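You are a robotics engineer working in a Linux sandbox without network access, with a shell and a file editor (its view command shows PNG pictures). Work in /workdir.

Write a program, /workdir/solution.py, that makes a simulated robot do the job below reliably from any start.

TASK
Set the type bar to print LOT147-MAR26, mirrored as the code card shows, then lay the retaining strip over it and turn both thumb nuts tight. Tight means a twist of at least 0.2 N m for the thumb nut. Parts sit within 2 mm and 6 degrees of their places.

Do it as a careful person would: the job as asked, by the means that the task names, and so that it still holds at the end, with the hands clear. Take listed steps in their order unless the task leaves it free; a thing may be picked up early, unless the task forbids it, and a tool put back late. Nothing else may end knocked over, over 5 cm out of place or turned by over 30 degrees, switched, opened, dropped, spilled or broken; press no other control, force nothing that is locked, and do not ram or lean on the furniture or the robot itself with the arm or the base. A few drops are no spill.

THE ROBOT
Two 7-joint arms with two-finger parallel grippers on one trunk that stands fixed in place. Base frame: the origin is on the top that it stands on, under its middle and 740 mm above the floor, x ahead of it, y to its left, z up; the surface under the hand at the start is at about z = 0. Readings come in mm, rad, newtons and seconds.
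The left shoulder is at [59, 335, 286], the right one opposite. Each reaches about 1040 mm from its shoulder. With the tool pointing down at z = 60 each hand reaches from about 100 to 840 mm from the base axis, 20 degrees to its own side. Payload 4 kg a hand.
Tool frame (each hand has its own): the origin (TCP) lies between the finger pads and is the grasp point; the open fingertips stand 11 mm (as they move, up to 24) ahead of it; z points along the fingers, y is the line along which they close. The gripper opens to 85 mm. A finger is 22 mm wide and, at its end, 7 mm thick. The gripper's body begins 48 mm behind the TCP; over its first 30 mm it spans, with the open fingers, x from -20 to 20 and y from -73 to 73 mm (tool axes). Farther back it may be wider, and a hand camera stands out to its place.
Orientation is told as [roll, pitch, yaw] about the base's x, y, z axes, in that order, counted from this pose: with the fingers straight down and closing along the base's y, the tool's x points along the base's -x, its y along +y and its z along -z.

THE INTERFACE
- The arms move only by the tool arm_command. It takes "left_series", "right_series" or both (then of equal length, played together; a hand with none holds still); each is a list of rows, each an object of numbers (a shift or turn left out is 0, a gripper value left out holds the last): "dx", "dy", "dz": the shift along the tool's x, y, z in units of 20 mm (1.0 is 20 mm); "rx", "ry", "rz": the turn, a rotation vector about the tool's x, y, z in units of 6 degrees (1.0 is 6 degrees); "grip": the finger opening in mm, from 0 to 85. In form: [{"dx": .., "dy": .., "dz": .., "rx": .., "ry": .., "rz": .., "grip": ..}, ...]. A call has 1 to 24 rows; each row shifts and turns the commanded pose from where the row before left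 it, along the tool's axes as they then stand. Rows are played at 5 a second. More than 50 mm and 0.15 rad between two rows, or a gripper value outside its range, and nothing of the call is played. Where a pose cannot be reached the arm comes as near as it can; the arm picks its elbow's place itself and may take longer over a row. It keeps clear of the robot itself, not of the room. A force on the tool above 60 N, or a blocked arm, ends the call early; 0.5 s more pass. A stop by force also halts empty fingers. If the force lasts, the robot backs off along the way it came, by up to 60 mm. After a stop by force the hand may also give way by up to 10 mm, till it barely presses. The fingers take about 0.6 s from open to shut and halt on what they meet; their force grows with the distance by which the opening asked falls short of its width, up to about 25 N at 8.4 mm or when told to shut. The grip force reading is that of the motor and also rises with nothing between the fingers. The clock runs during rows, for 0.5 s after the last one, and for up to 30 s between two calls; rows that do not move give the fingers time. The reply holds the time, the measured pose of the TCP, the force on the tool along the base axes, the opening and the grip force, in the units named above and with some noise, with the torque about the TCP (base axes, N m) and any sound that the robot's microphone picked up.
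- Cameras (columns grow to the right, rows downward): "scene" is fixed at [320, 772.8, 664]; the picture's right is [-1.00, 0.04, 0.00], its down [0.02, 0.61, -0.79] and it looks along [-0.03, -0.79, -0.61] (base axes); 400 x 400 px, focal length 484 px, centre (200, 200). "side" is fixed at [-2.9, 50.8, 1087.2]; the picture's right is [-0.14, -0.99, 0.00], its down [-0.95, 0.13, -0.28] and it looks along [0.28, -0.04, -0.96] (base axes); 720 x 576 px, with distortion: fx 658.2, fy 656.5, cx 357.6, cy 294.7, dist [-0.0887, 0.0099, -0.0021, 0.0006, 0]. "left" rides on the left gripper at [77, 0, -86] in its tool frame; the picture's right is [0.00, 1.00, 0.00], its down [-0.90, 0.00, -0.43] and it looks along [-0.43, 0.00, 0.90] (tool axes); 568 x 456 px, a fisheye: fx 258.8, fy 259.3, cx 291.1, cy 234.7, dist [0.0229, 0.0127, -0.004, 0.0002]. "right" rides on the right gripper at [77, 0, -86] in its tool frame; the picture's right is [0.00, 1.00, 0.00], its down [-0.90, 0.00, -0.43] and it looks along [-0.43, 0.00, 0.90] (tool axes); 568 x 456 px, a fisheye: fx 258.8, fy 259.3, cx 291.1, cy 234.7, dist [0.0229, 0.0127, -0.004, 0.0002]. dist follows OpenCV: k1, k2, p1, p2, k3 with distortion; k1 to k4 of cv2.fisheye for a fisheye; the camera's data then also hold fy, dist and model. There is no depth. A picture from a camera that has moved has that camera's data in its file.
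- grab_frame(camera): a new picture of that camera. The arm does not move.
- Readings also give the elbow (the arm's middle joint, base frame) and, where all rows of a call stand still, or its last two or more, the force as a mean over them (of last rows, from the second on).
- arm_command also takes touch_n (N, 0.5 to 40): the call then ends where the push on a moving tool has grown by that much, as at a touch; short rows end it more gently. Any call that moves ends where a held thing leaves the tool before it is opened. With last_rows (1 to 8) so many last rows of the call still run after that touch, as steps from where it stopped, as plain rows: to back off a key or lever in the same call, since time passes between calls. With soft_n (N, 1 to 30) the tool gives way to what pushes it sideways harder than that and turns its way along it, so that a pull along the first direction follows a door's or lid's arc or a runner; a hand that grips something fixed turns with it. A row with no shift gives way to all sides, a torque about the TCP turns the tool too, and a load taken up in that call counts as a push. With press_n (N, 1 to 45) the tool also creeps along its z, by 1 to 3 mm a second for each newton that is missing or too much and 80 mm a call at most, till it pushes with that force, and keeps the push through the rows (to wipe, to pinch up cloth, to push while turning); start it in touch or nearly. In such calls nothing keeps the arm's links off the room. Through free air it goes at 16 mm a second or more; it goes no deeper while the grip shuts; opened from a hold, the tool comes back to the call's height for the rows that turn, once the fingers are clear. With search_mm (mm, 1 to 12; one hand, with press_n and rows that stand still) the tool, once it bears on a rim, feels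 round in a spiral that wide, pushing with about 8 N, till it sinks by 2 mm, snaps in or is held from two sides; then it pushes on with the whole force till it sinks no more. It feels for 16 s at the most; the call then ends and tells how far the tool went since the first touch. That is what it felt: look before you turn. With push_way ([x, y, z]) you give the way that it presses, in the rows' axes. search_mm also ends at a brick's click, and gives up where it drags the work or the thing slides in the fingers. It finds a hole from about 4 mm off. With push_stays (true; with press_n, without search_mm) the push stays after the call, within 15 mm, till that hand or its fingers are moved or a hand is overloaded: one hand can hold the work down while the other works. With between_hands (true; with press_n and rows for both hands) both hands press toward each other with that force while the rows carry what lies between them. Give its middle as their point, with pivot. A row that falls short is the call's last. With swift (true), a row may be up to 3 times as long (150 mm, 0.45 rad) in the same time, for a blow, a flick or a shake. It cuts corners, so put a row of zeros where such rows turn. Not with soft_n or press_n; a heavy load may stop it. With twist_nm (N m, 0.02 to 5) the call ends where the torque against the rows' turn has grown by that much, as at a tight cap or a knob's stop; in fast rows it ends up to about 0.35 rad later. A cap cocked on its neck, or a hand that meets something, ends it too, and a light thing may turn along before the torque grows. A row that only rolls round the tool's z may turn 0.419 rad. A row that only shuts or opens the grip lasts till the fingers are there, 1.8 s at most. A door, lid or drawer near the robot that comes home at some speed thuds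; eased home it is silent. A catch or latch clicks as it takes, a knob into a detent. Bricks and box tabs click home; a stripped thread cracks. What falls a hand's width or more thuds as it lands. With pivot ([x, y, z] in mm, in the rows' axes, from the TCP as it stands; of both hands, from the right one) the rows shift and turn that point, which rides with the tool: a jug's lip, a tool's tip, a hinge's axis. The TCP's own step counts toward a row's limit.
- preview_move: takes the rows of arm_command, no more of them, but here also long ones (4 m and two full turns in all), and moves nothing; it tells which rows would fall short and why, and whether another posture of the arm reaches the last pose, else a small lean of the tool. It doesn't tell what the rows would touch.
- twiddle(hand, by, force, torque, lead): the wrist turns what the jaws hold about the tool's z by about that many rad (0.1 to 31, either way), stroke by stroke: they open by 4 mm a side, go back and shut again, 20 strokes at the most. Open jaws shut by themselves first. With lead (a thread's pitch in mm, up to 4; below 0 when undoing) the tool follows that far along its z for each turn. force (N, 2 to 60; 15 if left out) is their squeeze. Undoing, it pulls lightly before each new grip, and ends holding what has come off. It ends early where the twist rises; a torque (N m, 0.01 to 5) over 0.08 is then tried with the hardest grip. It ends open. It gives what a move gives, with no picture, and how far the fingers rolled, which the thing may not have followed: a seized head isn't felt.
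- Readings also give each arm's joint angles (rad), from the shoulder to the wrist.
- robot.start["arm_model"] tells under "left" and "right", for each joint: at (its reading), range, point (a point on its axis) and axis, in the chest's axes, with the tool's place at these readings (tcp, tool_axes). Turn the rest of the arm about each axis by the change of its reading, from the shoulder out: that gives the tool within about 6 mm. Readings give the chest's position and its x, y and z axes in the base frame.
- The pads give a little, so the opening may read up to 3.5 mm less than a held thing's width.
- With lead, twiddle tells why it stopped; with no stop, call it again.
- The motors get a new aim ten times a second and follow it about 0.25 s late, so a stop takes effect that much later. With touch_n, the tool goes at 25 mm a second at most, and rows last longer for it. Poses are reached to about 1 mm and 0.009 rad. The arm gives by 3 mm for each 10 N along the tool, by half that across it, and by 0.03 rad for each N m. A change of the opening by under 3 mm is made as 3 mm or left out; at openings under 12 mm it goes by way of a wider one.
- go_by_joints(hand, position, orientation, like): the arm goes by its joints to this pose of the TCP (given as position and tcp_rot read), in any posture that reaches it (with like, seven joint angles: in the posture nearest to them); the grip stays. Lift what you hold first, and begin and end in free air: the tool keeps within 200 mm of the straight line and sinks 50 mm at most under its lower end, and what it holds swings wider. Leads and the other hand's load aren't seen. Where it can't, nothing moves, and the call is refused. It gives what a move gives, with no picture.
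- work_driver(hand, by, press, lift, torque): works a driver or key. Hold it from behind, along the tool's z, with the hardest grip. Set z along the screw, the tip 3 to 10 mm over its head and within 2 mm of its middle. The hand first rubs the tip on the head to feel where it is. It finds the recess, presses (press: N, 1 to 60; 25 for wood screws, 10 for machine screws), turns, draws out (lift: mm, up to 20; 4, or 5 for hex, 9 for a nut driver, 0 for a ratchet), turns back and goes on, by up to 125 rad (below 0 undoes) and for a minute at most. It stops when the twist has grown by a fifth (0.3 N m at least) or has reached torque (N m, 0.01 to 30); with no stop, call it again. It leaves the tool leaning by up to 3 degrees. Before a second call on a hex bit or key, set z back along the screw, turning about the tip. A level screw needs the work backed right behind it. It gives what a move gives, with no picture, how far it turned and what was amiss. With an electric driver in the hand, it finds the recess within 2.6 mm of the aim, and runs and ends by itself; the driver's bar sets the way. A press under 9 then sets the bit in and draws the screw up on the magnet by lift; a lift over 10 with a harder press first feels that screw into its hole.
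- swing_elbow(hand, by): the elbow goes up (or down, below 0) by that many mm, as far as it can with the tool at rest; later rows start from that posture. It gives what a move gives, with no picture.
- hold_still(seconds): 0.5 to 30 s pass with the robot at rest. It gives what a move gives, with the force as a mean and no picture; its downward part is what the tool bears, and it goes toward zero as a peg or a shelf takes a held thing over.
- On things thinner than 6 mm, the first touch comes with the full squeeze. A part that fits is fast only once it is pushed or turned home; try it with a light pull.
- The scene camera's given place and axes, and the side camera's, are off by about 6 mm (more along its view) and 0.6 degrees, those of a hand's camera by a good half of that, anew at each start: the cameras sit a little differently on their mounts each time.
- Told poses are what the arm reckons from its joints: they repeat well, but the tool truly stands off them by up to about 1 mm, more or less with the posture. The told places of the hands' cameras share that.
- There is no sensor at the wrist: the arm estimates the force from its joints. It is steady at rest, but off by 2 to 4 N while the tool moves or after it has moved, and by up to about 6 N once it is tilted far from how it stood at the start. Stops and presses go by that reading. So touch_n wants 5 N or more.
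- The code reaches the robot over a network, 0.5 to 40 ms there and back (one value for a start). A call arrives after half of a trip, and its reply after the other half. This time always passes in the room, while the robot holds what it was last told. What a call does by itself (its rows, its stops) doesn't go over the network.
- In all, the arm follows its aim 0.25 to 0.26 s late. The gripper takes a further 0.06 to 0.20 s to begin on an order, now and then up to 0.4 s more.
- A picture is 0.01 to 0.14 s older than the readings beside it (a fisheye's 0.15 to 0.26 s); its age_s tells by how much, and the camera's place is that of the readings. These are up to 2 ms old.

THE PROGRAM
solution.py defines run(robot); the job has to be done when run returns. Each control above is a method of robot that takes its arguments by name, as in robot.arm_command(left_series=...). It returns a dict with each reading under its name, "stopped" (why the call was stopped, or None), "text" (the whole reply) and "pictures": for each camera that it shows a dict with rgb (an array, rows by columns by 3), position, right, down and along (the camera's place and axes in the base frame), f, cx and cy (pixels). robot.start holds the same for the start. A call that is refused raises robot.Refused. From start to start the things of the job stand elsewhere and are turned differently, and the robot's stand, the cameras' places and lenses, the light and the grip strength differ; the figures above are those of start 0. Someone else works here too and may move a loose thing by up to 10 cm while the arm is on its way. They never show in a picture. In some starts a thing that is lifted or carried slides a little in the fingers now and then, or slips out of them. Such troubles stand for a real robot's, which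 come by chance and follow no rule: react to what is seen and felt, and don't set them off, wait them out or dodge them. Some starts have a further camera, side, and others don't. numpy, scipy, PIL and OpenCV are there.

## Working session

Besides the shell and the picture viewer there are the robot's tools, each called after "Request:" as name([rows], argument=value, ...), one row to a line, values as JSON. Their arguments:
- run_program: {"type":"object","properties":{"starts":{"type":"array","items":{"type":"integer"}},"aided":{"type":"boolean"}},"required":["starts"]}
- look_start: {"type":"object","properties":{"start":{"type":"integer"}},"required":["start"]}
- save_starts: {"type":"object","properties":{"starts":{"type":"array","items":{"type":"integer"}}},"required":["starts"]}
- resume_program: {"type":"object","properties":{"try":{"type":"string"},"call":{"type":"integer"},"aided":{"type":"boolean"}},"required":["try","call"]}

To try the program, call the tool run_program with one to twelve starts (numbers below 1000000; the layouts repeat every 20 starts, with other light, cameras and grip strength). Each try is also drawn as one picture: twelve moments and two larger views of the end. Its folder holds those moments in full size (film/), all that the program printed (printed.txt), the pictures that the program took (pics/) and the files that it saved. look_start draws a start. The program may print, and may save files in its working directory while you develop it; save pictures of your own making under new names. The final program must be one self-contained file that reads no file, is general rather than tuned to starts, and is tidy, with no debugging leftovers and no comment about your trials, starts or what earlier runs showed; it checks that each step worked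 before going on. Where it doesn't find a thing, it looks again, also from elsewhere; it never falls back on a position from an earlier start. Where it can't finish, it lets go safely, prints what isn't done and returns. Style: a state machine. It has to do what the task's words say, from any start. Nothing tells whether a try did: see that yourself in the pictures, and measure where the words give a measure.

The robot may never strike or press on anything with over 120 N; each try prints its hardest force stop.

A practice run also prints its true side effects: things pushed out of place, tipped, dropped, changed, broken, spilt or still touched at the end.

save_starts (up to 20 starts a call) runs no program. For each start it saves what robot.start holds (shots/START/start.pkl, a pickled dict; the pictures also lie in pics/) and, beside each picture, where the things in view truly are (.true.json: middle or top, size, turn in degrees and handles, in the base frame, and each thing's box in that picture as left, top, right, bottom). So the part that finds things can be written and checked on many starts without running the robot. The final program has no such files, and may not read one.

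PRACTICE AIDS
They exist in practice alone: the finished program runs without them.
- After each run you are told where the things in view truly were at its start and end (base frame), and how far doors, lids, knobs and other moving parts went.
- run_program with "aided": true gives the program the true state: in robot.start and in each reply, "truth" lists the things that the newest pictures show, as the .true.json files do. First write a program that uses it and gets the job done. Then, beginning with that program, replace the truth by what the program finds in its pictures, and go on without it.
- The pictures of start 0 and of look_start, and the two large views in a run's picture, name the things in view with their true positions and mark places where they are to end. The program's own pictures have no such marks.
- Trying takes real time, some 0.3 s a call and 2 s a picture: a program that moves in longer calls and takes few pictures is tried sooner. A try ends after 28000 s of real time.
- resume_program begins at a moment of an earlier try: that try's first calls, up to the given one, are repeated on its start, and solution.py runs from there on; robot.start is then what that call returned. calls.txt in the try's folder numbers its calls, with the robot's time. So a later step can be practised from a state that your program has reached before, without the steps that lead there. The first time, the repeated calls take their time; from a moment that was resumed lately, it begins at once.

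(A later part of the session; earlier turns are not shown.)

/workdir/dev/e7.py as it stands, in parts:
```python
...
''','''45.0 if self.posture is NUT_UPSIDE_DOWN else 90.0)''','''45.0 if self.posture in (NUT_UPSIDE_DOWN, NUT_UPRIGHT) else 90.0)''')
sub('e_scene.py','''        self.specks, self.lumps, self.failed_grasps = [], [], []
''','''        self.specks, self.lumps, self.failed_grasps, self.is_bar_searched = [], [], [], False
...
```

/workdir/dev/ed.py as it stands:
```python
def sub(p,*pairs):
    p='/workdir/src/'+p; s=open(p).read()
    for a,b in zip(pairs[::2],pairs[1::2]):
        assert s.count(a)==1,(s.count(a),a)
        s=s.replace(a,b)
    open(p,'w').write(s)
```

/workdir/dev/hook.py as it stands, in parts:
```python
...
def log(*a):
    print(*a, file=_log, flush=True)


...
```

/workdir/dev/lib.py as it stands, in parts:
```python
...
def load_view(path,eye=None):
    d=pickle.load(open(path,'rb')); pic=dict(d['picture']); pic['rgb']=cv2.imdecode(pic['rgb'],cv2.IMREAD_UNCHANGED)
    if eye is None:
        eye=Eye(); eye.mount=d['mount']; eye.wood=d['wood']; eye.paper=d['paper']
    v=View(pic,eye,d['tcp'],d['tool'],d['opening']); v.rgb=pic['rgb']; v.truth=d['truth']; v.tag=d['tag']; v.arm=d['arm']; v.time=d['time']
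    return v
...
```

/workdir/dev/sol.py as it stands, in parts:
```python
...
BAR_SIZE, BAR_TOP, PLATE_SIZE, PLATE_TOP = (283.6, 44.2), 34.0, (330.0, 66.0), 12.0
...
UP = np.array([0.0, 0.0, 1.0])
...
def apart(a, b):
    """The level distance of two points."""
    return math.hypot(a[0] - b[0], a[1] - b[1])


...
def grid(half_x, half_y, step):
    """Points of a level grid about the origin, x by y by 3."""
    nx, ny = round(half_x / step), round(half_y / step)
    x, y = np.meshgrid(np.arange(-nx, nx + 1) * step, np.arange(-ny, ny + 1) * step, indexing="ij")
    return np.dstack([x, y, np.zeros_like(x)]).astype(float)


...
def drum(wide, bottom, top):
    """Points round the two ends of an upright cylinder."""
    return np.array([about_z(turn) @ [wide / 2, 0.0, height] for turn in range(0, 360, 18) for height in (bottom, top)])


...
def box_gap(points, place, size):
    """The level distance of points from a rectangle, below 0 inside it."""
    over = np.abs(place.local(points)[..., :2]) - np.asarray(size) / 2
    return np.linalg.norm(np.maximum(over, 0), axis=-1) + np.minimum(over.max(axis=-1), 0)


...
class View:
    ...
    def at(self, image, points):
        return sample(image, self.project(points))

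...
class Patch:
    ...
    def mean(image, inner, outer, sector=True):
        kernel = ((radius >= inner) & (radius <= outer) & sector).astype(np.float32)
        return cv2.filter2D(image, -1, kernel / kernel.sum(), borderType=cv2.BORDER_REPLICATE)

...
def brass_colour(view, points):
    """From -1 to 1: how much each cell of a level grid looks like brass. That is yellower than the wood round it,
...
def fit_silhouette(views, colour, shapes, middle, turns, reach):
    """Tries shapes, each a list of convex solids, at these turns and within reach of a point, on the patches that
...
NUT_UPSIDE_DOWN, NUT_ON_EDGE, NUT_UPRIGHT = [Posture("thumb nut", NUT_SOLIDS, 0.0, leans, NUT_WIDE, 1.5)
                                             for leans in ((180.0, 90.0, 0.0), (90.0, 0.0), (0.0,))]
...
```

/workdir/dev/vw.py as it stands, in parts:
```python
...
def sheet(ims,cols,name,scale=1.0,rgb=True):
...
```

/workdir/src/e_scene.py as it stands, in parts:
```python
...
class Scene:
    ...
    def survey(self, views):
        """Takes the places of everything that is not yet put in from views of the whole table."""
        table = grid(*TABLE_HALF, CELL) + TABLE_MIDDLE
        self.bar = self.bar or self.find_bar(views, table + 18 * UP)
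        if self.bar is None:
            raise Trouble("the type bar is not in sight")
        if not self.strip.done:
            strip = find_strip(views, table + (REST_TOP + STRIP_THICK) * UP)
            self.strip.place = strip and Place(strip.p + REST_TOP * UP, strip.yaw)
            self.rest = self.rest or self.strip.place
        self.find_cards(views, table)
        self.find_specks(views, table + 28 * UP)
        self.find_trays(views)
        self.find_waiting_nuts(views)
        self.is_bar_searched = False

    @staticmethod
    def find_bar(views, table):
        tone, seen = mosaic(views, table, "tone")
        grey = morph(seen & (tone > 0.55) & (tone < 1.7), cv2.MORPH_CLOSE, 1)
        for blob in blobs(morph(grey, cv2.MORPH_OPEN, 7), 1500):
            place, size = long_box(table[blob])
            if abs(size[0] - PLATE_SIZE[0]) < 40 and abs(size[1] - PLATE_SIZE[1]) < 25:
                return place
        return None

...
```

```bash
cd /workdir; cat dev/hook.py dev/exg.py dev/lib.py; cat dev/t55.py; ls runs | tail -20; sed -n 168,212p src/b_vision.py
```

```text
# ---- development hook
import pickle as _pickle, time as _time
_count = [0]
_tag = [""]
_truth = [None]
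_elbows = []


def _view(self, picture=None):
    truth = self.robot.start.get("truth")
    if picture is None:
        reply = self.robot.grab_frame(camera=self.name)
        picture, truth = reply["pictures"][self.name], reply.get("truth")
    _truth[0] = truth
    tcp, tool = self.measured()
    pic = dict(picture)
    pic["rgb"] = cv2.imencode(".png", np.asarray(picture["rgb"]))[1]
    _pickle.dump(dict(picture=pic, arm=self.name, tcp=tcp, tool=tool, opening=self.value("gripper_width"), truth=truth,
                      tag=_tag[0], mount=self.eye.mount.copy(), wood=self.eye.wood, paper=self.eye.paper,
                      time=self.reading["time"]), open(f"view_{_count[0]:03d}.pkl", "wb"))
    _count[0] += 1
    return View(picture, self.eye, tcp, tool, self.value("gripper_width"))


Arm.view = _view
_log = open("log.txt", "w")


def log(*a):
    print(*a, file=_log, flush=True)


def _f(x, n=1):
    if isinstance(x, Place):
        return f"{np.round(x.p, n).tolist()}@{x.yaw:.{n}f}"
    if isinstance(x, Pose):
        return f"{np.round(x.p, n).tolist()}@{x.yaw:.{n}f}" + (f"t{x.tilt:.0f}" if abs(x.tilt) > 1 else "")
    return str(x)


_NAMES = dict(zip('LOT147-MAR2635F', 'letter l,letter o,letter t,figure one,figure four,figure seven,dash,letter m,letter a,letter r,figure two,figure six,figure three,figure five,letter f'.split(',')))


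def _true(part):
    if isinstance(part, Fallen):
        return [(t["name"], t["centre"], t["yaw"], t.get("tilt")) for t in _truth[0] or [] if apart(t["centre"], part.place.p) < 30]
    key = _NAMES[part.sign] + " slug" if isinstance(part, Slug) else "retaining strip" if isinstance(part, Strip) else "nut"
    return [(t["centre"], t["yaw"], t.get("tilt")) for t in _truth[0] or [] if key in t["name"]]


class _Spy:
    def __init__(self, robot):
        self._r, self.start, self.Refused, self.n = robot, robot.start, robot.Refused, 0

    def __getattr__(self, name):
        def call(**kw):
            self.n += 1
            r = getattr(self._r, name)(**kw)
            if name == "grab_frame" and self.n < 6:
                log("grab keys", list(r))
            if name != "grab_frame":
                h = kw.get("hand") or ("left" if "left_series" in kw else "right")
                extra = {k: v for k, v in r.items() if not k.startswith(("left_", "right_", "chest", "text", "time", "stopped", "pictures", "truth")) and "joints allow" not in k and "head pan" not in k}
                q = r[h + "_joint angles"]
                _elbows.append((h[0], *r[h + "_elbow"], *r[h + "_position"]))
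                if name == "swing_elbow":
                    log("      swing", kw, r[h + "_elbow"], r[h + "_position"], r["text"][:0 if len(_elbows) > 400 else 200].replace("\n", "|"))
                if r["stopped"] or extra or name == "go_by_joints" or max(abs(q[0]), abs(q[2]), abs(q[6])) > 2.9 or r[h + "_elbow"][2] < 400:
                    log("      call", self.n, name, h[0], r[h + "_position"], "F", r[h + "_ft_force"], "w", r[h + "_gripper_width"], (r["stopped"] or "").replace("the force on the tool changed by as much as was asked; the commanded pose now lies on the row's line, as far along as the tool got", "TOUCH"), extra or "",
                        ("q", q, r[h + "_elbow"]) if max(abs(q[0]), abs(q[2]), abs(q[6])) > 2.9 or r[h + "_elbow"][2] < 500 else "")
            return r
        return call


def _wrap(name):
    inner = getattr(Job, name)

    def state(self):
        _tag[0] = name + ":" + (self.part.name if self.part else "")
        n0, v0, c0 = self.robot.n, _count[0], _time.process_time()
        before = self.held
        try:
            return inner(self)
        except Exception as e:
            log("   !!", repr(e) if isinstance(e, Trouble) else __import__("traceback").format_exc()[-700:])
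            raise
        finally:
            more = ""
            if name == "calibrate":
                more = [(a.name, np.round(a.eye.mount * [1, 1, 1, 57.3, 57.3, 57.3], 2).tolist(), _f(a.bar, 2)) for a in self.arms]
            if name == "survey":
                more = f"bar {_f(self.scene.bar)} strip {_f(self.scene.strip.place)} nuts {[_f(n.place) for n in self.scene.nuts]} specks {len(self.scene.specks)}"
            if name in ("search", "search_bar"):
                more = "".join(s for s, p in self.scene.slugs.items() if p.place is not None) + f" specks {len(self.scene.specks)} lumps {[np.round(l[:2]).tolist() for l in self.scene.lumps]}"
            if name in ("find_part", "check_seat"):
                more = f"{_f(self.part.place)} true {_true(self.part)}"
            if name in ("examine_lump", "examine_nut", "set_down", "turn_over") and isinstance(self.part, Fallen):
                more = f"{self.part.posture.leans} {_f(self.part.place)} {_f(self.arm.pose)} q {self.arm.value('joint angles')} true {_true(self.part)}"
            if name == "tighten":
                more = "".join(_proofs); _proofs.clear()
                self.arm.view(); more += f" true {_true(self.part)}"
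            if name == "pick_up" and self.plan:
                more = f"{_f(self.plan.grasp.pose)} final {self.plan.final} w {self.arm.value('gripper_width')}"
            log(f"{n0} v{v0} t{self.arm.reading['time']:.0f} c{_time.process_time() - c0:.0f}", self.arm.name[0], _tag[0], more)
    state.__name__ = name
    setattr(Job, name, state)


_proofs = []


def _spy(owner, name, tell):
    inner = getattr(owner, name) if not isinstance(owner, dict) else owner[name]

    def outer(*a, **k):
        r = inner(*a, **k)
        tell(r, *a)
        return r
    if isinstance(owner, dict):
        owner[name] = outer
    else:
        setattr(owner, name, outer)


for _c in (Slug, Strip, Nut):
    _spy(_c, "find_in_hand", lambda r, s, v, e: log(f"      in hand exp {_f(e)} moved {r and np.round((r.p - e.p) @ v.tool, 2).tolist()} {r and round(wrapped(r.yaw - e.yaw), 1)} true {_true(s)}"))
    _spy(_c, "sits_at", lambda r, s, v, e: log(f"      sits {r} target {_f(e)} seen {_f(s.find_near(v, e))}"))
_spy(Job, "nut_resists", lambda r, *a: _proofs.append("X" if r else "."))
_spy(globals(), "unevenness", lambda r, *a: log(f"      unevenness {r:.3f}"))
_spy(globals(), "fit_silhouette", lambda r, *a: log(f"      silhouette {r[0]:.2f} {r[1]} {_f(r[2])}"))
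_spy(globals(), "fit_strip", lambda r, *a: log(f"      strip {_f(r[0])} {np.round(r[1], 1)} {r[2]:.2f}"))
for _name in "recover survey calibrate search search_bar examine_lump examine_nut find_part pick_up carry put_in check_seat set_down turn_over run_down tighten give_up finish".split():
    _wrap(_name)


def run(robot):
    Job(_Spy(robot)).run()
    log("elbows right min y", min((e for e in _elbows if e[0] == "r"), key=lambda e: e[2]), "left max y", max((e for e in _elbows if e[0] == "l"), key=lambda e: e[2]))



_begin, _carry = Job.begin, Job.carry
_rng = np.random.default_rng(int(abs(__import__("time").time() * 1000)) % 100000)
_dropped = {}
_DROPS = {"slug 1": 1, "slug 4": 1, "right thumb nut": 2, "left thumb nut": 1}
_COUNT = 5
MOST_TROUBLES = 40


def _b(self):
    s = self.scene.steps
    self.scene.steps = s[:_COUNT] + s[-3:]
    return _begin(self)


def _c(self):
    part, arm = self.part, self.arm
    if _dropped.get(part.name, 0) >= _DROPS.get(part.name, 0):
        return _carry(self)
    _dropped[part.name] = _dropped.get(part.name, 0) + 1
    at = arm.bar.local(self.plan.target.p)[0]
    if isinstance(part, Slug):
        x, y, turn = _rng.uniform(-100, at + 5), _rng.uniform(-20, 20), 25
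    elif isinstance(part, Nut):
        x, y, turn = np.sign(at) * _rng.uniform(50, 130), _rng.uniform(-16, 16), 25
    else:
        x, y, turn = _rng.uniform(-8, 8), _rng.uniform(-8, 35), 4
    spot = Place(arm.bar.point([x, y, HOVER]), self.plan.target.yaw + _rng.uniform(-turn, turn))
    self.travel(self.held.pose_for(spot))
    log("   DROP at", _f(spot))
    d = about_z(_rng.uniform(0, 360)) @ [_rng.uniform(0, 4), 0, 0]
    a = arm.pose
    arm.opening = self.held.width + 16
    arm.take_over(self.robot.arm_command(**{f"{arm.name}_series": [dict(r, grip=arm.opening) for r in arm.rows([replace(a, p=a.p + d * k) for k in (1, 2, 3)])]}))
    arm.view()
    log("   lies", _true(part))
    raise Trouble("dropped on purpose")


def _skip(self):
    nut = self.part
    self.held = None
    start = self.arm.pose
    for _ in range(3):
        self.stroke(start, 23.5)
    self.arm.move(line(start, start.raised(35.0), 15.0))
    nut.place, nut.done = self.plan.target, True
    return self.choose_part


Job.begin, Job.carry, Job.run_down = _b, _c, _skip
import sys,pickle,glob,json,numpy as np,cv2,types,os
sys.path.insert(0,'/workdir/dev')
from vw import sheet,load
def build():
    src=''.join(open(f).read() for f in sorted(glob.glob('/workdir/src/[a-y]_*.py')))
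    open('/workdir/dev/sol.py','w').write(src)
build()
import sol
from sol import *
def tool_of(rpy): return Rotation.from_euler('xyz',rpy).as_matrix()@TOOL_DOWN
def start_views(i):
    s=pickle.load(open(f'/workdir/shots/{i}/start.pkl','rb'))
    V=[View(s['pictures'][h],Eye(),np.array(s[h+'_position']),tool_of(s[h+'_tcp_rot']),85) for h in('left','right')]
    T={}
    for f in glob.glob(f'/workdir/shots/{i}/pics/*.true.json'):
        for t in json.load(open(f))['things']: T[t['name']+str(t['centre'])*('nut' in t['name'])]=t
    return s,V,T
NAMES=dict(zip('letter l,letter o,letter t,figure one,figure four,figure seven,dash,letter m,letter a,letter r,figure two,figure six,figure three,figure five,letter f'.split(','),'LOT147-MAR2635F'))
def load_view(path,eye=None):
    d=pickle.load(open(path,'rb')); pic=dict(d['picture']); pic['rgb']=cv2.imdecode(pic['rgb'],cv2.IMREAD_UNCHANGED)
    if eye is None:
        eye=Eye(); eye.mount=d['mount']; eye.wood=d['wood']; eye.paper=d['paper']
    v=View(pic,eye,d['tcp'],d['tool'],d['opening']); v.rgb=pic['rgb']; v.truth=d['truth']; v.tag=d['tag']; v.arm=d['arm']; v.time=d['time']
    return v
def run_views(run,shared=True):
    eyes={'left':Eye(),'right':Eye()}; out=[]
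    for f in sorted(glob.glob(f'/workdir/runs/{run}/view_*.pkl')):
        arm=pickle.load(open(f,'rb'))['arm']
        out.append(load_view(f,eyes[arm] if shared else None))
    return out
def truth_of(views):
    T={}
    for v in views:
        for t in v.truth or []: T[t['name']+str([round(c/20) for c in t['centre']])*('nut' in t['name'])]=t
    return T
from lib import *
import re
runs=[r for r in sorted(glob.glob('/workdir/runs/0[12]*_*')) if os.path.exists(r+'/view_005.pkl')]
seen=set()
for r in runs:
    key=r.split('_')[-1]
    if key in seen: continue
    try: V=[load_view(f'{r}/view_{i:03d}.pkl') for i in range(2,6)]
    except Exception as e: continue
    if not all(v.tag.startswith('survey') for v in V): continue
    seen.add(key)
    table=grid(*TABLE_HALF,CELL)+TABLE_MIDDLE+18*UP
    tone,sn=mosaic(V,table,'tone')
    grey=morph(sn&(tone>0.55)&(tone<1.7),cv2.MORPH_CLOSE,1)
    out=[]
    for blob in blobs(morph(grey,cv2.MORPH_OPEN,7),1500):
        place,size=long_box(table[blob]); ok=abs(size[0]-PLATE_SIZE[0])<40 and abs(size[1]-PLATE_SIZE[1])<25
        ring=(box_gap(table,place,size)>12)&(box_gap(table,place,size)<28)
        edge=blob[0].any() or blob[-1].any() or blob[:,0].any() or blob[:,-1].any()
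        if size[1]<130: out.append(f"{'*' if ok else ' '}{np.round(place.p[:2]).astype(int).tolist()} {size[0]:.0f}x{size[1]:.0f} fill {blob.sum()*CELL**2/size[0]/size[1]:.2f} wood {np.mean((sn&(tone<0.45))[ring]):.2f} {'EDGE' if edge else ''}")
    print(os.path.basename(r),' | '.join(out))
022_start104
022_start105
022_start106
022_start107
022_start108
022_start109
023_start67
023_start68
023_start69
023_start70
024_start0
025_start68
026_start71
026_start72
026_start73
026_start74
027_start75
027_start76
027_start77
027_start78


def best_place(view, image, edges, guess, reach, heights, turns=(0.0,)):
    """The place of a thing, within reach of a guess and off by one of the heights and turns, that lays its
    level edges best on falling edges of the image."""
    half = np.ceil(np.abs(edges[..., :2]).max(axis=(0, 1))).astype(int)
    inward = np.cross(UP, edges[:, 1] - edges[:, 0])[:, :2]
    model = np.zeros((*(2 * half + 1), 2), np.float32)
    cells = np.round(along(edges, 4)[..., :2] + half).astype(int)
    np.add.at(model, (cells[..., 0], cells[..., 1]), np.sign(inward)[:, None])
    field, trials = grid(*(half + reach), 1.0) + edges[0, 0, 2] * UP, []
    seen = view.sees(guess.point(field))[..., None]
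    for height, turn in itertools.product(heights, turns):
        place = Place(guess.p + height * UP, guess.yaw + turn)
        slopes = np.dstack(np.gradient(cv2.GaussianBlur(view.at(image, place.point(field)), (0, 0), 0.7))) * seen
        score = cv2.matchTemplate(np.sign(slopes) * np.sqrt(np.abs(slopes)), model, cv2.TM_CCORR)
        i, j = np.unravel_index(np.argmax(score), score.shape)
        trials.append((score[i, j], place.shifted(i - reach, j - reach)))
    return max(trials, key=lambda trial: trial[0])[1]


BAR_EDGES = np.concatenate([outline(BAR_SIZE, (14, 2))] + [outline(POCKET_SIZE, centre=pocket_x(i))[:, ::-1]
                                                           for i in range(len(CODE))]) + BAR_TOP * UP
TRAY_EDGES = outline(TRAY_SIZE, (12, 8)) + TRAY_TOP * UP
STRIP_EDGES = np.concatenate([outline(STRIP_SIZE, (12, 6)), outline(WINDOW_SIZE, (6, 4))[:, ::-1]]) + STRIP_THICK * UP


def calibrate(views, bar):
    """Fits the camera's mount and the bar's place to views of the empty bar from several sides, of which the
    first shows all of it. Gives them with the share of the bar's edges that agree."""
    eye, count = views[0].eye, len(views)
    points = along(BAR_EDGES)
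    heights = np.arange(-14.0, 14.1, 2.0)
    bar = Place(bar.p, best_place(views[0], views[0].light, BAR_EDGES, bar, 22, heights, np.arange(-3.0, 3.1)).yaw)
    shifts = [best_place(view, view.light, BAR_EDGES, bar, 22, heights, (-0.6, 0.0, 0.6)).p - bar.p for view in views]

    def project_each(x):
        return [view.project(Place(bar.p + shift + x[3 * i:3 * i + 3], bar.yaw + x[-1]).point(points))
                for i, (view, shift) in enumerate(zip(views, shifts))]

    def project_all(x):
        placed = Place(bar.p + [x[6], x[7], 0], bar.yaw + x[8]).point(points)
        return [view.project(placed + x[9 + 3 * i:12 + 3 * i], x[:6]) for i, view in enumerate(views)]

    images = [view.light for view in views]
```

```bash
cd /workdir/dev; python t55.py 2>&1 | tail -45; cat ed.py; cat t53.py | head -50; cat t52.py | head -30
```

```text
013_start42  [565, 152] 433x111 fill 0.79 wood 0.61  | *[268, -54] 333x67 fill 0.93 wood 1.00 
014_start41  [567, 93] 420x107 fill 0.83 wood 0.63  | *[267, -104] 328x69 fill 0.96 wood 1.00 
014_start43  [588, 170] 435x103 fill 0.85 wood 0.56  | *[220, -52] 330x67 fill 0.98 wood 1.00 
014_start48 *[263, -100] 326x70 fill 0.94 wood 1.00 
015_start44  [647, 189] 442x113 fill 0.82 wood 1.00 EDGE | *[266, -54] 333x70 fill 0.94 wood 1.00 
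015_start45  [567, 127] 426x111 fill 0.79 wood 0.64  | *[217, -101] 329x74 fill 0.88 wood 1.00 
015_start46  [601, 246] 452x108 fill 0.87 wood 0.62  | *[266, 1] 333x67 fill 0.96 wood 1.00 
015_start47  [570, 272] 448x97 fill 0.84 wood 0.61  | *[222, 47] 326x74 fill 0.89 wood 1.00 
015_start49  [626, 199] 441x121 fill 0.82 wood 0.83  | *[267, -52] 325x70 fill 0.93 wood 1.00 
015_start50  [566, 153] 433x96 fill 0.86 wood 0.63  | *[269, -51] 332x68 fill 0.95 wood 1.00 
015_start51  [598, 185] 454x112 fill 0.79 wood 0.65 EDGE | *[266, -52] 336x70 fill 0.95 wood 1.00 
015_start52  [562, 186] 427x96 fill 0.85 wood 0.62  | *[269, -44] 318x68 fill 0.98 wood 1.00 
015_start53  [642, 148] 430x115 fill 0.87 wood 1.00 EDGE | *[266, -56] 332x68 fill 0.99 wood 1.00 
015_start54  [538, 169] 428x89 fill 0.90 wood 0.63  | *[216, -50] 322x74 fill 0.92 wood 1.00 
015_start55  [571, 186] 434x102 fill 0.85 wood 0.63  | *[219, -50] 315x68 fill 1.00 wood 1.00 
020_start60  [540, 199] 441x86 fill 0.88 wood 0.65  | *[216, 1] 329x71 fill 0.93 wood 1.00  |  [666, 329] 372x68 fill 0.63 wood 0.23 EDGE
020_start61  [568, 94] 428x110 fill 0.86 wood 0.62  | *[266, -101] 332x68 fill 0.99 wood 1.00  |  [671, 24] 232x58 fill 0.86 wood 0.12 EDGE
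020_start62  [556, 151] 427x92 fill 0.87 wood 0.63  | *[266, -51] 328x68 fill 0.99 wood 1.00 
020_start63  [582, 172] 424x100 fill 0.86 wood 0.54  | *[219, -50] 315x68 fill 0.99 wood 1.00 
021_start64  [641, 189] 427x117 fill 0.90 wood 1.00 EDGE | *[268, -50] 326x69 fill 0.94 wood 1.00 
021_start66  [600, 239] 445x104 fill 0.85 wood 0.62  | *[268, 0] 321x70 fill 0.94 wood 1.00 
022_start100  [547, 198] 428x88 fill 0.89 wood 0.65  | *[217, -3] 320x69 fill 0.98 wood 1.00  |  [671, 339] 282x58 fill 0.66 wood 0.24 EDGE
022_start101  [569, 92] 420x113 fill 0.77 wood 0.63  | *[266, -105] 330x68 fill 0.98 wood 1.00 
022_start102  [556, 152] 430x97 fill 0.81 wood 0.62  | *[262, -52] 336x72 fill 0.89 wood 1.00 
022_start103  [587, 176] 426x101 fill 0.86 wood 0.56  | *[218, -48] 320x70 fill 0.99 wood 0.99 
022_start104  [641, 186] 445x124 fill 0.86 wood 1.00 EDGE | *[266, -58] 335x68 fill 0.99 wood 0.99 
022_start105  [558, 125] 429x107 fill 0.82 wood 0.63  | *[212, -101] 327x70 fill 0.98 wood 1.00 
022_start106  [597, 237] 449x106 fill 0.84 wood 0.62  | *[266, 0] 320x68 fill 0.98 wood 1.00 
022_start107  [572, 273] 448x98 fill 0.83 wood 0.61  | *[224, 46] 328x69 fill 0.95 wood 1.00 
022_start108 *[265, -100] 330x72 fill 0.93 wood 1.00 
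022_start109  [617, 198] 453x110 fill 0.85 wood 0.71  | *[269, -52] 340x68 fill 0.95 wood 1.00 
023_start67  [564, 266] 452x98 fill 0.88 wood 0.61  | *[217, 49] 323x70 fill 0.96 wood 1.00  |  [667, 358] 251x62 fill 0.80 wood 0.01 EDGE
023_start68 *[266, -98] 335x67 fill 1.00 wood 1.00 
023_start69  [621, 199] 436x117 fill 0.81 wood 0.76  | *[267, -51] 328x69 fill 0.95 wood 1.00 
023_start70  [578, 151] 428x118 fill 0.79 wood 0.64  | *[268, -55] 335x67 fill 0.97 wood 1.00 
024_start0  [551, 201] 431x91 fill 0.89 wood 0.65  | *[220, -1] 318x70 fill 0.98 wood 1.00 
026_start71 *[263, -51] 328x72 fill 0.92 wood 1.00 
026_start72  [557, 179] 432x96 fill 0.88 wood 0.62  | *[266, -54] 328x68 fill 0.97 wood 1.00 
026_start73  [645, 147] 430x119 fill 0.85 wood 1.00 EDGE | *[269, -56] 332x68 fill 0.98 wood 1.00 
026_start74  [547, 171] 423x106 fill 0.78 wood 0.64  | *[218, -47] 316x72 fill 0.94 wood 1.00 
027_start75  [575, 188] 437x103 fill 0.84 wood 0.63  | *[220, -49] 318x65 fill 1.03 wood 1.00 
027_start76  [520, 202] 430x83 fill 0.87 wood 0.58  | *[659, 314] 362x82 fill 0.75 wood 0.28 EDGE | *[166, 1] 318x68 fill 0.75 wood 1.00 
027_start77  [636, -330] 480x127 fill 0.82 wood 1.00 EDGE |  [609, 185] 447x114 fill 0.79 wood 0.71 EDGE | *[268, -49] 328x65 fill 0.99 wood 1.00 
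027_start78  [581, 265] 448x100 fill 0.85 wood 0.61  | *[266, 45] 325x67 fill 0.96 wood 1.00 
def sub(p,*pairs):
    p='/workdir/src/'+p; s=open(p).read()
    for a,b in zip(pairs[::2],pairs[1::2]):
        assert s.count(a)==1,(s.count(a),a)
        s=s.replace(a,b)
    open(p,'w').write(s)
from t52 import *
from tplan import setup
ims=[]; M=[]
_fs=sol.fit_silhouette
def fs(*a):
    r=_fs(*a); M.append((float(r[2].p[2]),round(float(r[0]),2),r[1])); return r
sol.fit_silhouette=fs
for run in sorted(os.path.basename(r) for r in glob.glob('/workdir/runs/026_*')):
    bar=barof(run); sc=Scene(setup(0).arms); sc.bar=bar
    for n,sg in enumerate('LOT'): sc.slugs[sg].place=bar.shifted(pocket_x(n),0,22); sc.slugs[sg].done=True
    A=[load_view(f) for f in sorted(glob.glob(f'/workdir/runs/{run}/view_*.pkl'))]
    V=[v for v in A if v.tag=='bar'][:3]
    for v,x in zip(V,(-100,0,100)):
        pts=grid(100,100,1.0)+bar.point([x,0,45])
        c=sc.lump_colour(v,pts); m=morph(morph(c>0.5,cv2.MORPH_CLOSE,1)&(box_gap(pts,bar,PLATE_SIZE)<20),cv2.MORPH_OPEN,4)
        print(run,x,[(np.round(pts[b].mean(0)[:2]).tolist(),int(b.sum())) for b in blobs(m,100)])
        ims.append(np.dstack([(c+1)*127,(c+1)*127*(1-m),(c+1)*127]).astype(np.uint8)[::-1,::-1])
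    tags=list(dict.fromkeys(v.tag for v in A if v.tag.startswith('round')))
    for tg in tags:
        W=[v for v in A if v.tag==tg]; c=np.array([float(x) for x in re.findall(r'-?[\d]+\.?',tg[tg.index('['):])])
        t=[t for t in W[0].truth if t['name'] in tg and apart(t['centre'],c)<3]
        p=c*[1,1,0]+[5,-6,0]; import time; t0=time.time()
        shapes=[po.solids for po in SLUG_POSTURES]
        R=[]; M.clear()
        f=Fallen.find(W,sc.lump_colour,SLUG_POSTURES,p,sc.floors)
        print('   ',tg,t and (t[0]['yaw'],t[0].get('tilt')),M,'->',f and (f.posture.leans,np.round(f.place.p).tolist(),f.place.yaw),'%.0fs'%(time.time()-t0))
sheet(ims,6,'onbar2.png')
from lib import *
import re
def barof(run):
    L=open(f'/workdir/runs/{run}/log.txt').read()
    m=re.findall(r"\[(-?[\d.]+), (-?[\d.]+), 0.0\]@(-?[\d.]+)'",[l for l in L.split('\n') if 'calibrate' in l][0])[-1]
    return Place(np.array([float(m[0]),float(m[1]),0]),float(m[2]))
if __name__=='__main__':
  ims=[]
  for run in sorted(os.path.basename(r) for r in glob.glob('/workdir/runs/026_*')):
    bar=barof(run)
    V=[v for v in (load_view(f) for f in sorted(glob.glob(f'/workdir/runs/{run}/view_*.pkl'))) if v.tag=='bar']
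    v=V[1]
    pts=bar.point(grid(170,50,0.6)+[0,0,34]).transpose(1,0,2)
    rgb=v.at(v.rgb.astype(np.float32),pts); t=v.at(v.tone,pts)
    rim=bar.point(along(outline((270,34),(8,1)))+[0,0,34]); ref=np.median(v.at(v.tone,rim)[v.sees(rim)])
    print(run,ref,np.percentile(v.at(v.tone,rim)[v.sees(rim)],[5,25,75,95]))
    ims+= [np.clip(rgb,0,255).astype(np.uint8), cv2.applyColorMap(np.clip((t/ref-0.4)/0.9*255,0,255).astype(np.uint8),cv2.COLORMAP_JET)[...,::-1]]
  sheet(ims,2,'onbar.png')
```

```bash
cd /workdir/dev; python - <<'E'
from ed import sub
sub('e_scene.py',
'''        self.bar = self.bar or self.find_bar(views, table + 18 * UP)
''','''        if all(arm.bar is None for arm in self.arms):
            self.bar = self.find_bar(views, table + 18 * UP)
''',
'''    def find_bar(views, table):
''','''    def find_bar(views, table):
        """The bar is a grey patch of its size with the table's wood all round it."""
''',
'''            if abs(size[0] - PLATE_SIZE[0]) < 40 and abs(size[1] - PLATE_SIZE[1]) < 25:
''','''            is_wood = (seen & (tone < 0.45))[np.abs(box_gap(table, place, size) - 20) < 8]
            if abs(size[0] - PLATE_SIZE[0]) < 40 and abs(size[1] - PLATE_SIZE[1]) < 25 and is_wood.mean() > 0.75:
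''')
E
grep -n "DROP\|lies\|examine_nut\|search_bar\|silhouette\|uneven" ../runs/027_start77/log.txt | head -90; cat vw.py
```

```text
38:   DROP at [284.8, 33.1, 66.0]@-88.2
39:   lies [([392.0, 27.0, 7.0], 44.0, 90)]
52:      silhouette 0.66 1 [392.4, 27.2, 0.0]@225.0
53:      silhouette 0.66 1 [392.4, 28.2, 0.0]@225.0
82:   DROP at [283.7, -24.1, 66.0]@-105.4
83:   lies [([379.0, -34.0, 11.0], -116.0, 99)]
94:      silhouette 0.62 2 [378.8, -34.6, 0.0]@150.0
95:      silhouette 0.63 2 [378.8, -34.6, 0.0]@155.0
134:      unevenness 0.006
135:      unevenness 0.010
139:   DROP at [266.1, -111.4, 66.0]@-398.8
140:   lies [([372.0, 78.0, 6.0], 166.0, 0), ([266.0, -115.0, 62.0], 10.0, 12)]
149:      unevenness 0.016
150:      unevenness 0.130
152:      silhouette -0.16 1 [414.6, -380.6, 4.0]@90.0
153:      silhouette -0.16 1 [413.6, -380.6, 4.0]@90.0
154:      unevenness 0.013
155:      unevenness 0.017
156:      unevenness 0.034
157:376 v109 t722 c2 r examine_nut:right thumb nut 
162:      unevenness 0.003
163:      unevenness 0.010
166:   DROP at [278.5, -164.9, 66.0]@-529.6
167:   lies [([280.0, -161.0, 48.0], 88.0, 0), ([263.0, -116.0, 61.0], 14.0, 10)]
174:420 v123 t803 c1 r search_bar:right thumb nut LOT14 specks 10 lumps []
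175:      silhouette 0.10 0 [260.9, -121.4, 42.0]@45.0
176:      silhouette 0.17 0 [262.9, -116.4, 56.0]@75.0
177:      silhouette 0.18 0 [262.9, -116.4, 56.0]@10.0
179:427 v126 t808 c3 r examine_nut:right thumb nut 
185:444 v133 t851 c1 r search_bar:right thumb nut LOT14 specks 10 lumps []
186:      silhouette 0.10 0 [260.9, -121.4, 42.0]@60.0
187:      silhouette 0.16 0 [262.9, -116.4, 56.0]@15.0
188:      silhouette 0.17 0 [262.9, -116.4, 56.0]@80.0
190:452 v136 t856 c3 r examine_nut:right thumb nut 
194:469 v143 t897 c1 r search_bar:right thumb nut LOT14 specks 10 lumps []
195:      silhouette 0.11 0 [260.9, -121.4, 42.0]@30.0
196:      silhouette 0.18 0 [262.9, -116.4, 56.0]@15.0
197:      silhouette 0.18 0 [262.9, -116.4, 56.0]@10.0
199:476 v146 t902 c3 r examine_nut:right thumb nut 
203:493 v153 t943 c1 r search_bar:right thumb nut LOT14 specks 10 lumps []
204:      silhouette 0.10 0 [260.9, -121.4, 42.0]@30.0
205:      silhouette 0.16 0 [262.9, -116.4, 56.0]@45.0
206:      silhouette 0.17 0 [262.9, -116.4, 56.0]@10.0
208:500 v156 t948 c3 r examine_nut:right thumb nut 
212:517 v163 t990 c1 r search_bar:right thumb nut LOT14 specks 10 lumps []
213:      silhouette 0.10 0 [260.9, -122.4, 42.0]@30.0
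214:      silhouette 0.15 0 [262.9, -116.4, 56.0]@45.0
215:      silhouette 0.16 0 [262.9, -116.4, 56.0]@10.0
217:524 v166 t994 c3 r examine_nut:right thumb nut 
221:541 v173 t1035 c1 r search_bar:right thumb nut LOT14 specks 10 lumps []
222:      silhouette 0.18 1 [264.9, -118.4, 42.0]@210.0
223:      silhouette 0.17 0 [262.9, -116.4, 56.0]@15.0
224:      silhouette 0.16 1 [264.9, -118.4, 42.0]@205.0
226:548 v176 t1039 c2 r examine_nut:right thumb nut 
230:565 v183 t1080 c1 r search_bar:right thumb nut LOT14 specks 10 lumps []
231:      silhouette 0.12 0 [260.9, -121.4, 42.0]@60.0
232:      silhouette 0.16 0 [262.9, -116.4, 56.0]@15.0
233:      silhouette 0.16 0 [262.9, -116.4, 56.0]@80.0
235:572 v186 t1085 c3 r examine_nut:right thumb nut 
239:589 v193 t1128 c1 r search_bar:right thumb nut LOT14 specks 10 lumps []
240:      silhouette 0.13 1 [263.9, -118.4, 34.0]@210.0
241:      silhouette 0.16 1 [264.9, -117.4, 42.0]@210.0
242:      silhouette 0.17 0 [261.9, -116.4, 56.0]@60.0
243:      silhouette 0.19 0 [262.9, -116.4, 56.0]@65.0
244:      unevenness 0.085
245:      unevenness 0.063
246:      unevenness 0.049
247:596 v196 t1133 c3 r examine_nut:right thumb nut (180.0, 90.0, 0.0) [268.9, -125.4, 45.0]@-90.1 [290.9, -134.4, 110.0]@270.0 q [0.742, 0.321, 0.049, 2.255, -0.023, 0.564, 0.894] true [('letter l slug', [265.0, -143.0, 39.0], -90.0, 0), ('letter o slug', [265.0, -127.0, 39.0], -90.0, 1), ('letter t slug', [265.0, -109.0, 39.0], -90.0, 0), ('thumb nut', [263.0, -116.0, 61.0], 14.0, 10)]
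256:639 v203 t1223 c1 r search_bar:right thumb nut LOT14 specks 10 lumps []
257:      silhouette -0.12 1 [278.9, -173.4, 0.0]@225.0
258:      silhouette -0.12 1 [277.9, -168.4, 12.0]@255.0
259:      silhouette 0.04 1 [278.9, -163.4, 34.0]@270.0
260:      silhouette 0.01 1 [282.9, -158.4, 42.0]@225.0
261:      silhouette -0.09 1 [284.9, -152.4, 56.0]@210.0
262:      silhouette -0.01 1 [283.9, -159.4, 42.0]@215.0
263:      unevenness 0.071
264:      unevenness 0.086
265:      unevenness 0.090
266:646 v206 t1228 c5 r examine_nut:right thumb nut (180.0, 90.0, 0.0) [281.9, -162.2, 45.0]@-90.1 [309.9, -175.4, 110.0]@270.0 q [0.524, 0.312, -0.038, 2.274, 0.03, 0.557, 0.981] true [('letter l slug', [265.0, -143.0, 39.0], -90.0, 0), ('thumb nut', [281.0, -162.0, 48.0], 87.0, 0)]
284:      unevenness 0.051
285:      unevenness 0.061
287:      silhouette 0.49 0 [363.3, -79.9, 0.0]@15.0
288:      silhouette 0.49 0 [363.3, -79.9, 0.0]@55.0
289:      unevenness 0.070
290:      unevenness 0.078
291:      unevenness 0.049
292:733 v215 t1357 c2 r examine_nut:right thumb nut (180.0, 90.0, 0.0) [362.9, -79.7, 0.0]@55.0 [387.3, -91.9, 110.0]@270.0 q [0.888, 0.504, 0.363, 1.946, -0.258, 0.735, 1.196] true [('thumb nut', [364.0, -80.0, 6.0], 154.0, 180)]
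308:      unevenness 0.004
309:      unevenness 0.009
316:      silhouette 0.70 0 [530.4, -41.8, 0.0]@0.0
import pickle,cv2,numpy as np,sys
def load(run,i): return pickle.load(open(f'/workdir/runs/{run}/snap_{i:03d}.pkl','rb'))
def sheet(ims,cols,name,scale=1.0,rgb=True):
    ims=[cv2.resize(i,None,fx=scale,fy=scale,interpolation=cv2.INTER_CUBIC) if scale!=1 else i for i in ims]
    ims=[np.dstack([i]*3) if i.ndim==2 else i for i in ims]
    h=max(i.shape[0] for i in ims); w=max(i.shape[1] for i in ims)
    rows=(len(ims)+cols-1)//cols
    out=np.zeros((rows*(h+2),cols*(w+2),3),np.uint8)
    for k,i in enumerate(ims):
        r,c=divmod(k,cols); out[r*(h+2):r*(h+2)+i.shape[0],c*(w+2):c*(w+2)+i.shape[1]]=np.clip(i,0,255)
    cv2.imwrite('/workdir/v/'+name,out[...,::-1] if rgb else out)
```

```bash
cd /workdir/dev; cat > t56.py <<'E'
from lib import *
ims=[]
for ids,c in (((126,127,128),(263,-116,56.)),((206,207,208),(281,-162,42.))):
    row=[];row2=[]
    for i in ids:
        v=load_view(f'/workdir/runs/027_start77/view_{i:03d}.pkl')
        pts=grid(64,64,1.0)+c
        fine=grid(64,64,0.5)+c
        rgb=v.at(v.rgb.astype(np.float32),fine)
        b=brass_colour(v,pts)
        row.append(np.clip(rgb,0,255).astype(np.uint8)[::-1,::-1]); row2.append(cv2.resize(((b+1)*127).astype(np.uint8),None,fx=2,fy=2,interpolation=0)[::-1,::-1])
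    ims+=row+row2
sheet(ims,6,'nb.png')
E
python t56.py
```

```text
(no output)
```

View /workdir/v/nb.png

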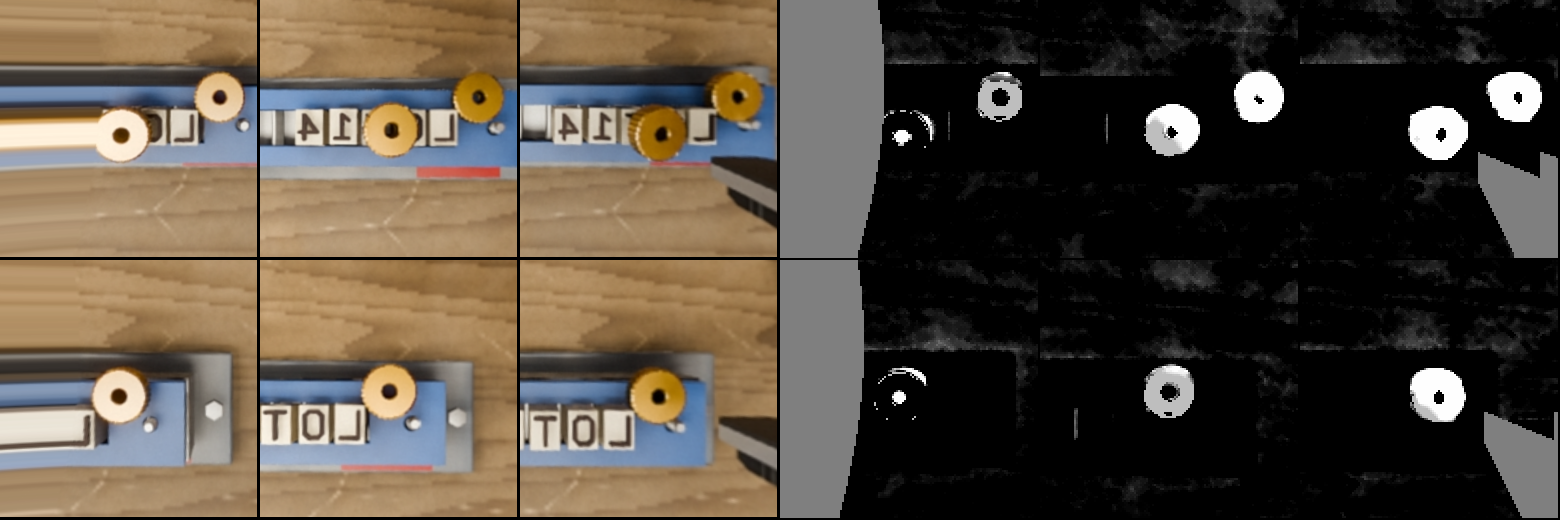

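```bash
cd /workdir/dev; cat > t57.py <<'E'
from lib import *
import re,sys
# all examine_nut triples; match at the nearest true nut (or at the program's point)
def triples():
    for r in sorted(glob.glob('/workdir/runs/0[12]*_*')):
        if not os.path.exists(r+'/log.txt'): continue
        last=None
        for l in open(r+'/log.txt'):
            m=re.match(r'\d+ v(\d+) .* examine_nut',l)
            if m:
                i=int(m[1]); 
                try: V=[load_view(f'{r}/view_{k:03d}.pkl') for k in range(i,i+3)]
                except Exception: continue
                V=[v for v in V if v.tag.startswith('examine_nut')]
                if V: yield os.path.basename(r),i,V
if __name__=='__main__':
  seen=set()
  for r,i,V in triples():
    c=np.mean([v.place for v in V],0)
    T=[t for t in V[0].truth or [] if 'nut' in t['name']]
    if not T: print(r,i,'no truth'); continue
    t=min(T,key=lambda t:apart(t['centre'],c)); key=(r,tuple(t['centre']))
    if key in seen: continue
    seen.add(key)
    p=np.array(t['centre'],float); tilt=t.get('tilt',0); p[2]-=13 if 60<tilt<120 else 6
    out=[]
    for W in [V]+[[v] for v in V]:
        m,ix,pl=fit_silhouette(W,brass_colour,[NUT_UPRIGHT.solids,NUT_ON_EDGE.solids],p,range(0,360,15),5); out.append(round(float(m),2))
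    print(r,i,t['centre'],tilt,'off',round(apart(p,c)),out,[np.round(np.median(v.at(v.rgb.astype(np.float32),p+drum(16,12,12)),0)).astype(int).tolist() for v in V])
E
python t57.py
```

```text
023_start69 127 [361.0, -154.0, 13.0] 90 off 4 [0.76, 0.65, 0.84, 0.82] [[100, 62, 13], [92, 56, 2], [84, 57, 10]]
023_start69 135 [365.0, -140.0, 13.0] 90 off 25 [0.78, 0.68, 0.78, 0.93] [[93, 58, 8], [89, 62, 18], [106, 70, 8]]
023_start69 168 [325.0, -107.0, 6.0] 180 off 9 [0.75, 0.65, 0.86, 0.84] [[201, 152, 78], [153, 110, 7], [114, 77, 2]]
023_start69 177 [365.0, -110.0, 6.0] 180 off 25 [0.84, 0.84, 0.87, 0.89] [[165, 116, 10], [162, 117, 12], [108, 70, 0]]
023_start69 186 [366.0, -111.0, 6.0] 180 off 26 [0.85, 0.83, 0.87, 0.88] [[170, 120, 10], [164, 118, 14], [117, 79, 2]]
023_start69 195 [365.0, -109.0, 6.0] 180 off 25 [0.85, 0.82, 0.87, 0.87] [[161, 112, 8], [157, 112, 8], [91, 61, 1]]
023_start69 204 [364.0, -110.0, 6.0] 180 off 25 [0.85, 0.85, 0.84, 0.9] [[173, 123, 23], [142, 102, 7], [111, 73, 1]]
023_start69 213 no truth
023_start69 222 no truth
023_start69 231 [366.0, -110.0, 6.0] 180 off 26 [0.85, 0.82, 0.85, 0.88] [[163, 115, 14], [159, 116, 12], [111, 74, 3]]
023_start69 276 no truth
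023_start70 111 [363.0, -215.0, 13.0] 90 off 11 [0.7, 0.6, 0.89, 0.61] [[108, 75, 45], [106, 64, 17], [163, 111, 44]]
023_start70 143 [369.0, -209.0, 13.0] 90 off 9 [0.78, 0.72, 0.89, 0.77] [[115, 78, 41], [139, 93, 31], [161, 114, 53]]
023_start70 174 [335.0, -165.0, 6.0] 180 off 11 [0.66, 0.3, 0.87, 0.87] [[199, 152, 96], [171, 123, 29], [175, 119, 16]]
023_start70 202 [366.0, -185.0, 6.0] 180 off 11 [0.67, 0.34, 0.85, 0.85] [[201, 156, 106], [186, 130, 33], [173, 122, 37]]
023_start70 243 [385.0, -3.0, 6.0] 180 off 5 [0.64, 0.47, 0.86, 0.76] [[206, 153, 83], [178, 128, 39], [188, 141, 66]]
027_start77 109 [263.0, -116.0, 61.0] 10 off 293 [0.0, 0.0, 0.0, 0.0] [[0, 0, 0], [179, 151, 115], [0, 0, 0]]
027_start77 206 [281.0, -162.0, 48.0] 0 off 19 [0.02, -0.64, 0.14, 0.55] [[247, 229, 205], [238, 197, 134], [200, 150, 55]]
027_start77 215 [364.0, -80.0, 6.0] 180 off 12 [0.5, -0.06, 0.88, 0.74] [[242, 205, 148], [185, 132, 25], [213, 161, 63]]
027_start77 227 [531.0, -42.0, 6.0] 0 off 38 [0.73, 0.68, 0.86, 0.75] [[214, 167, 84], [172, 116, 2], [153, 101, 1]]
```

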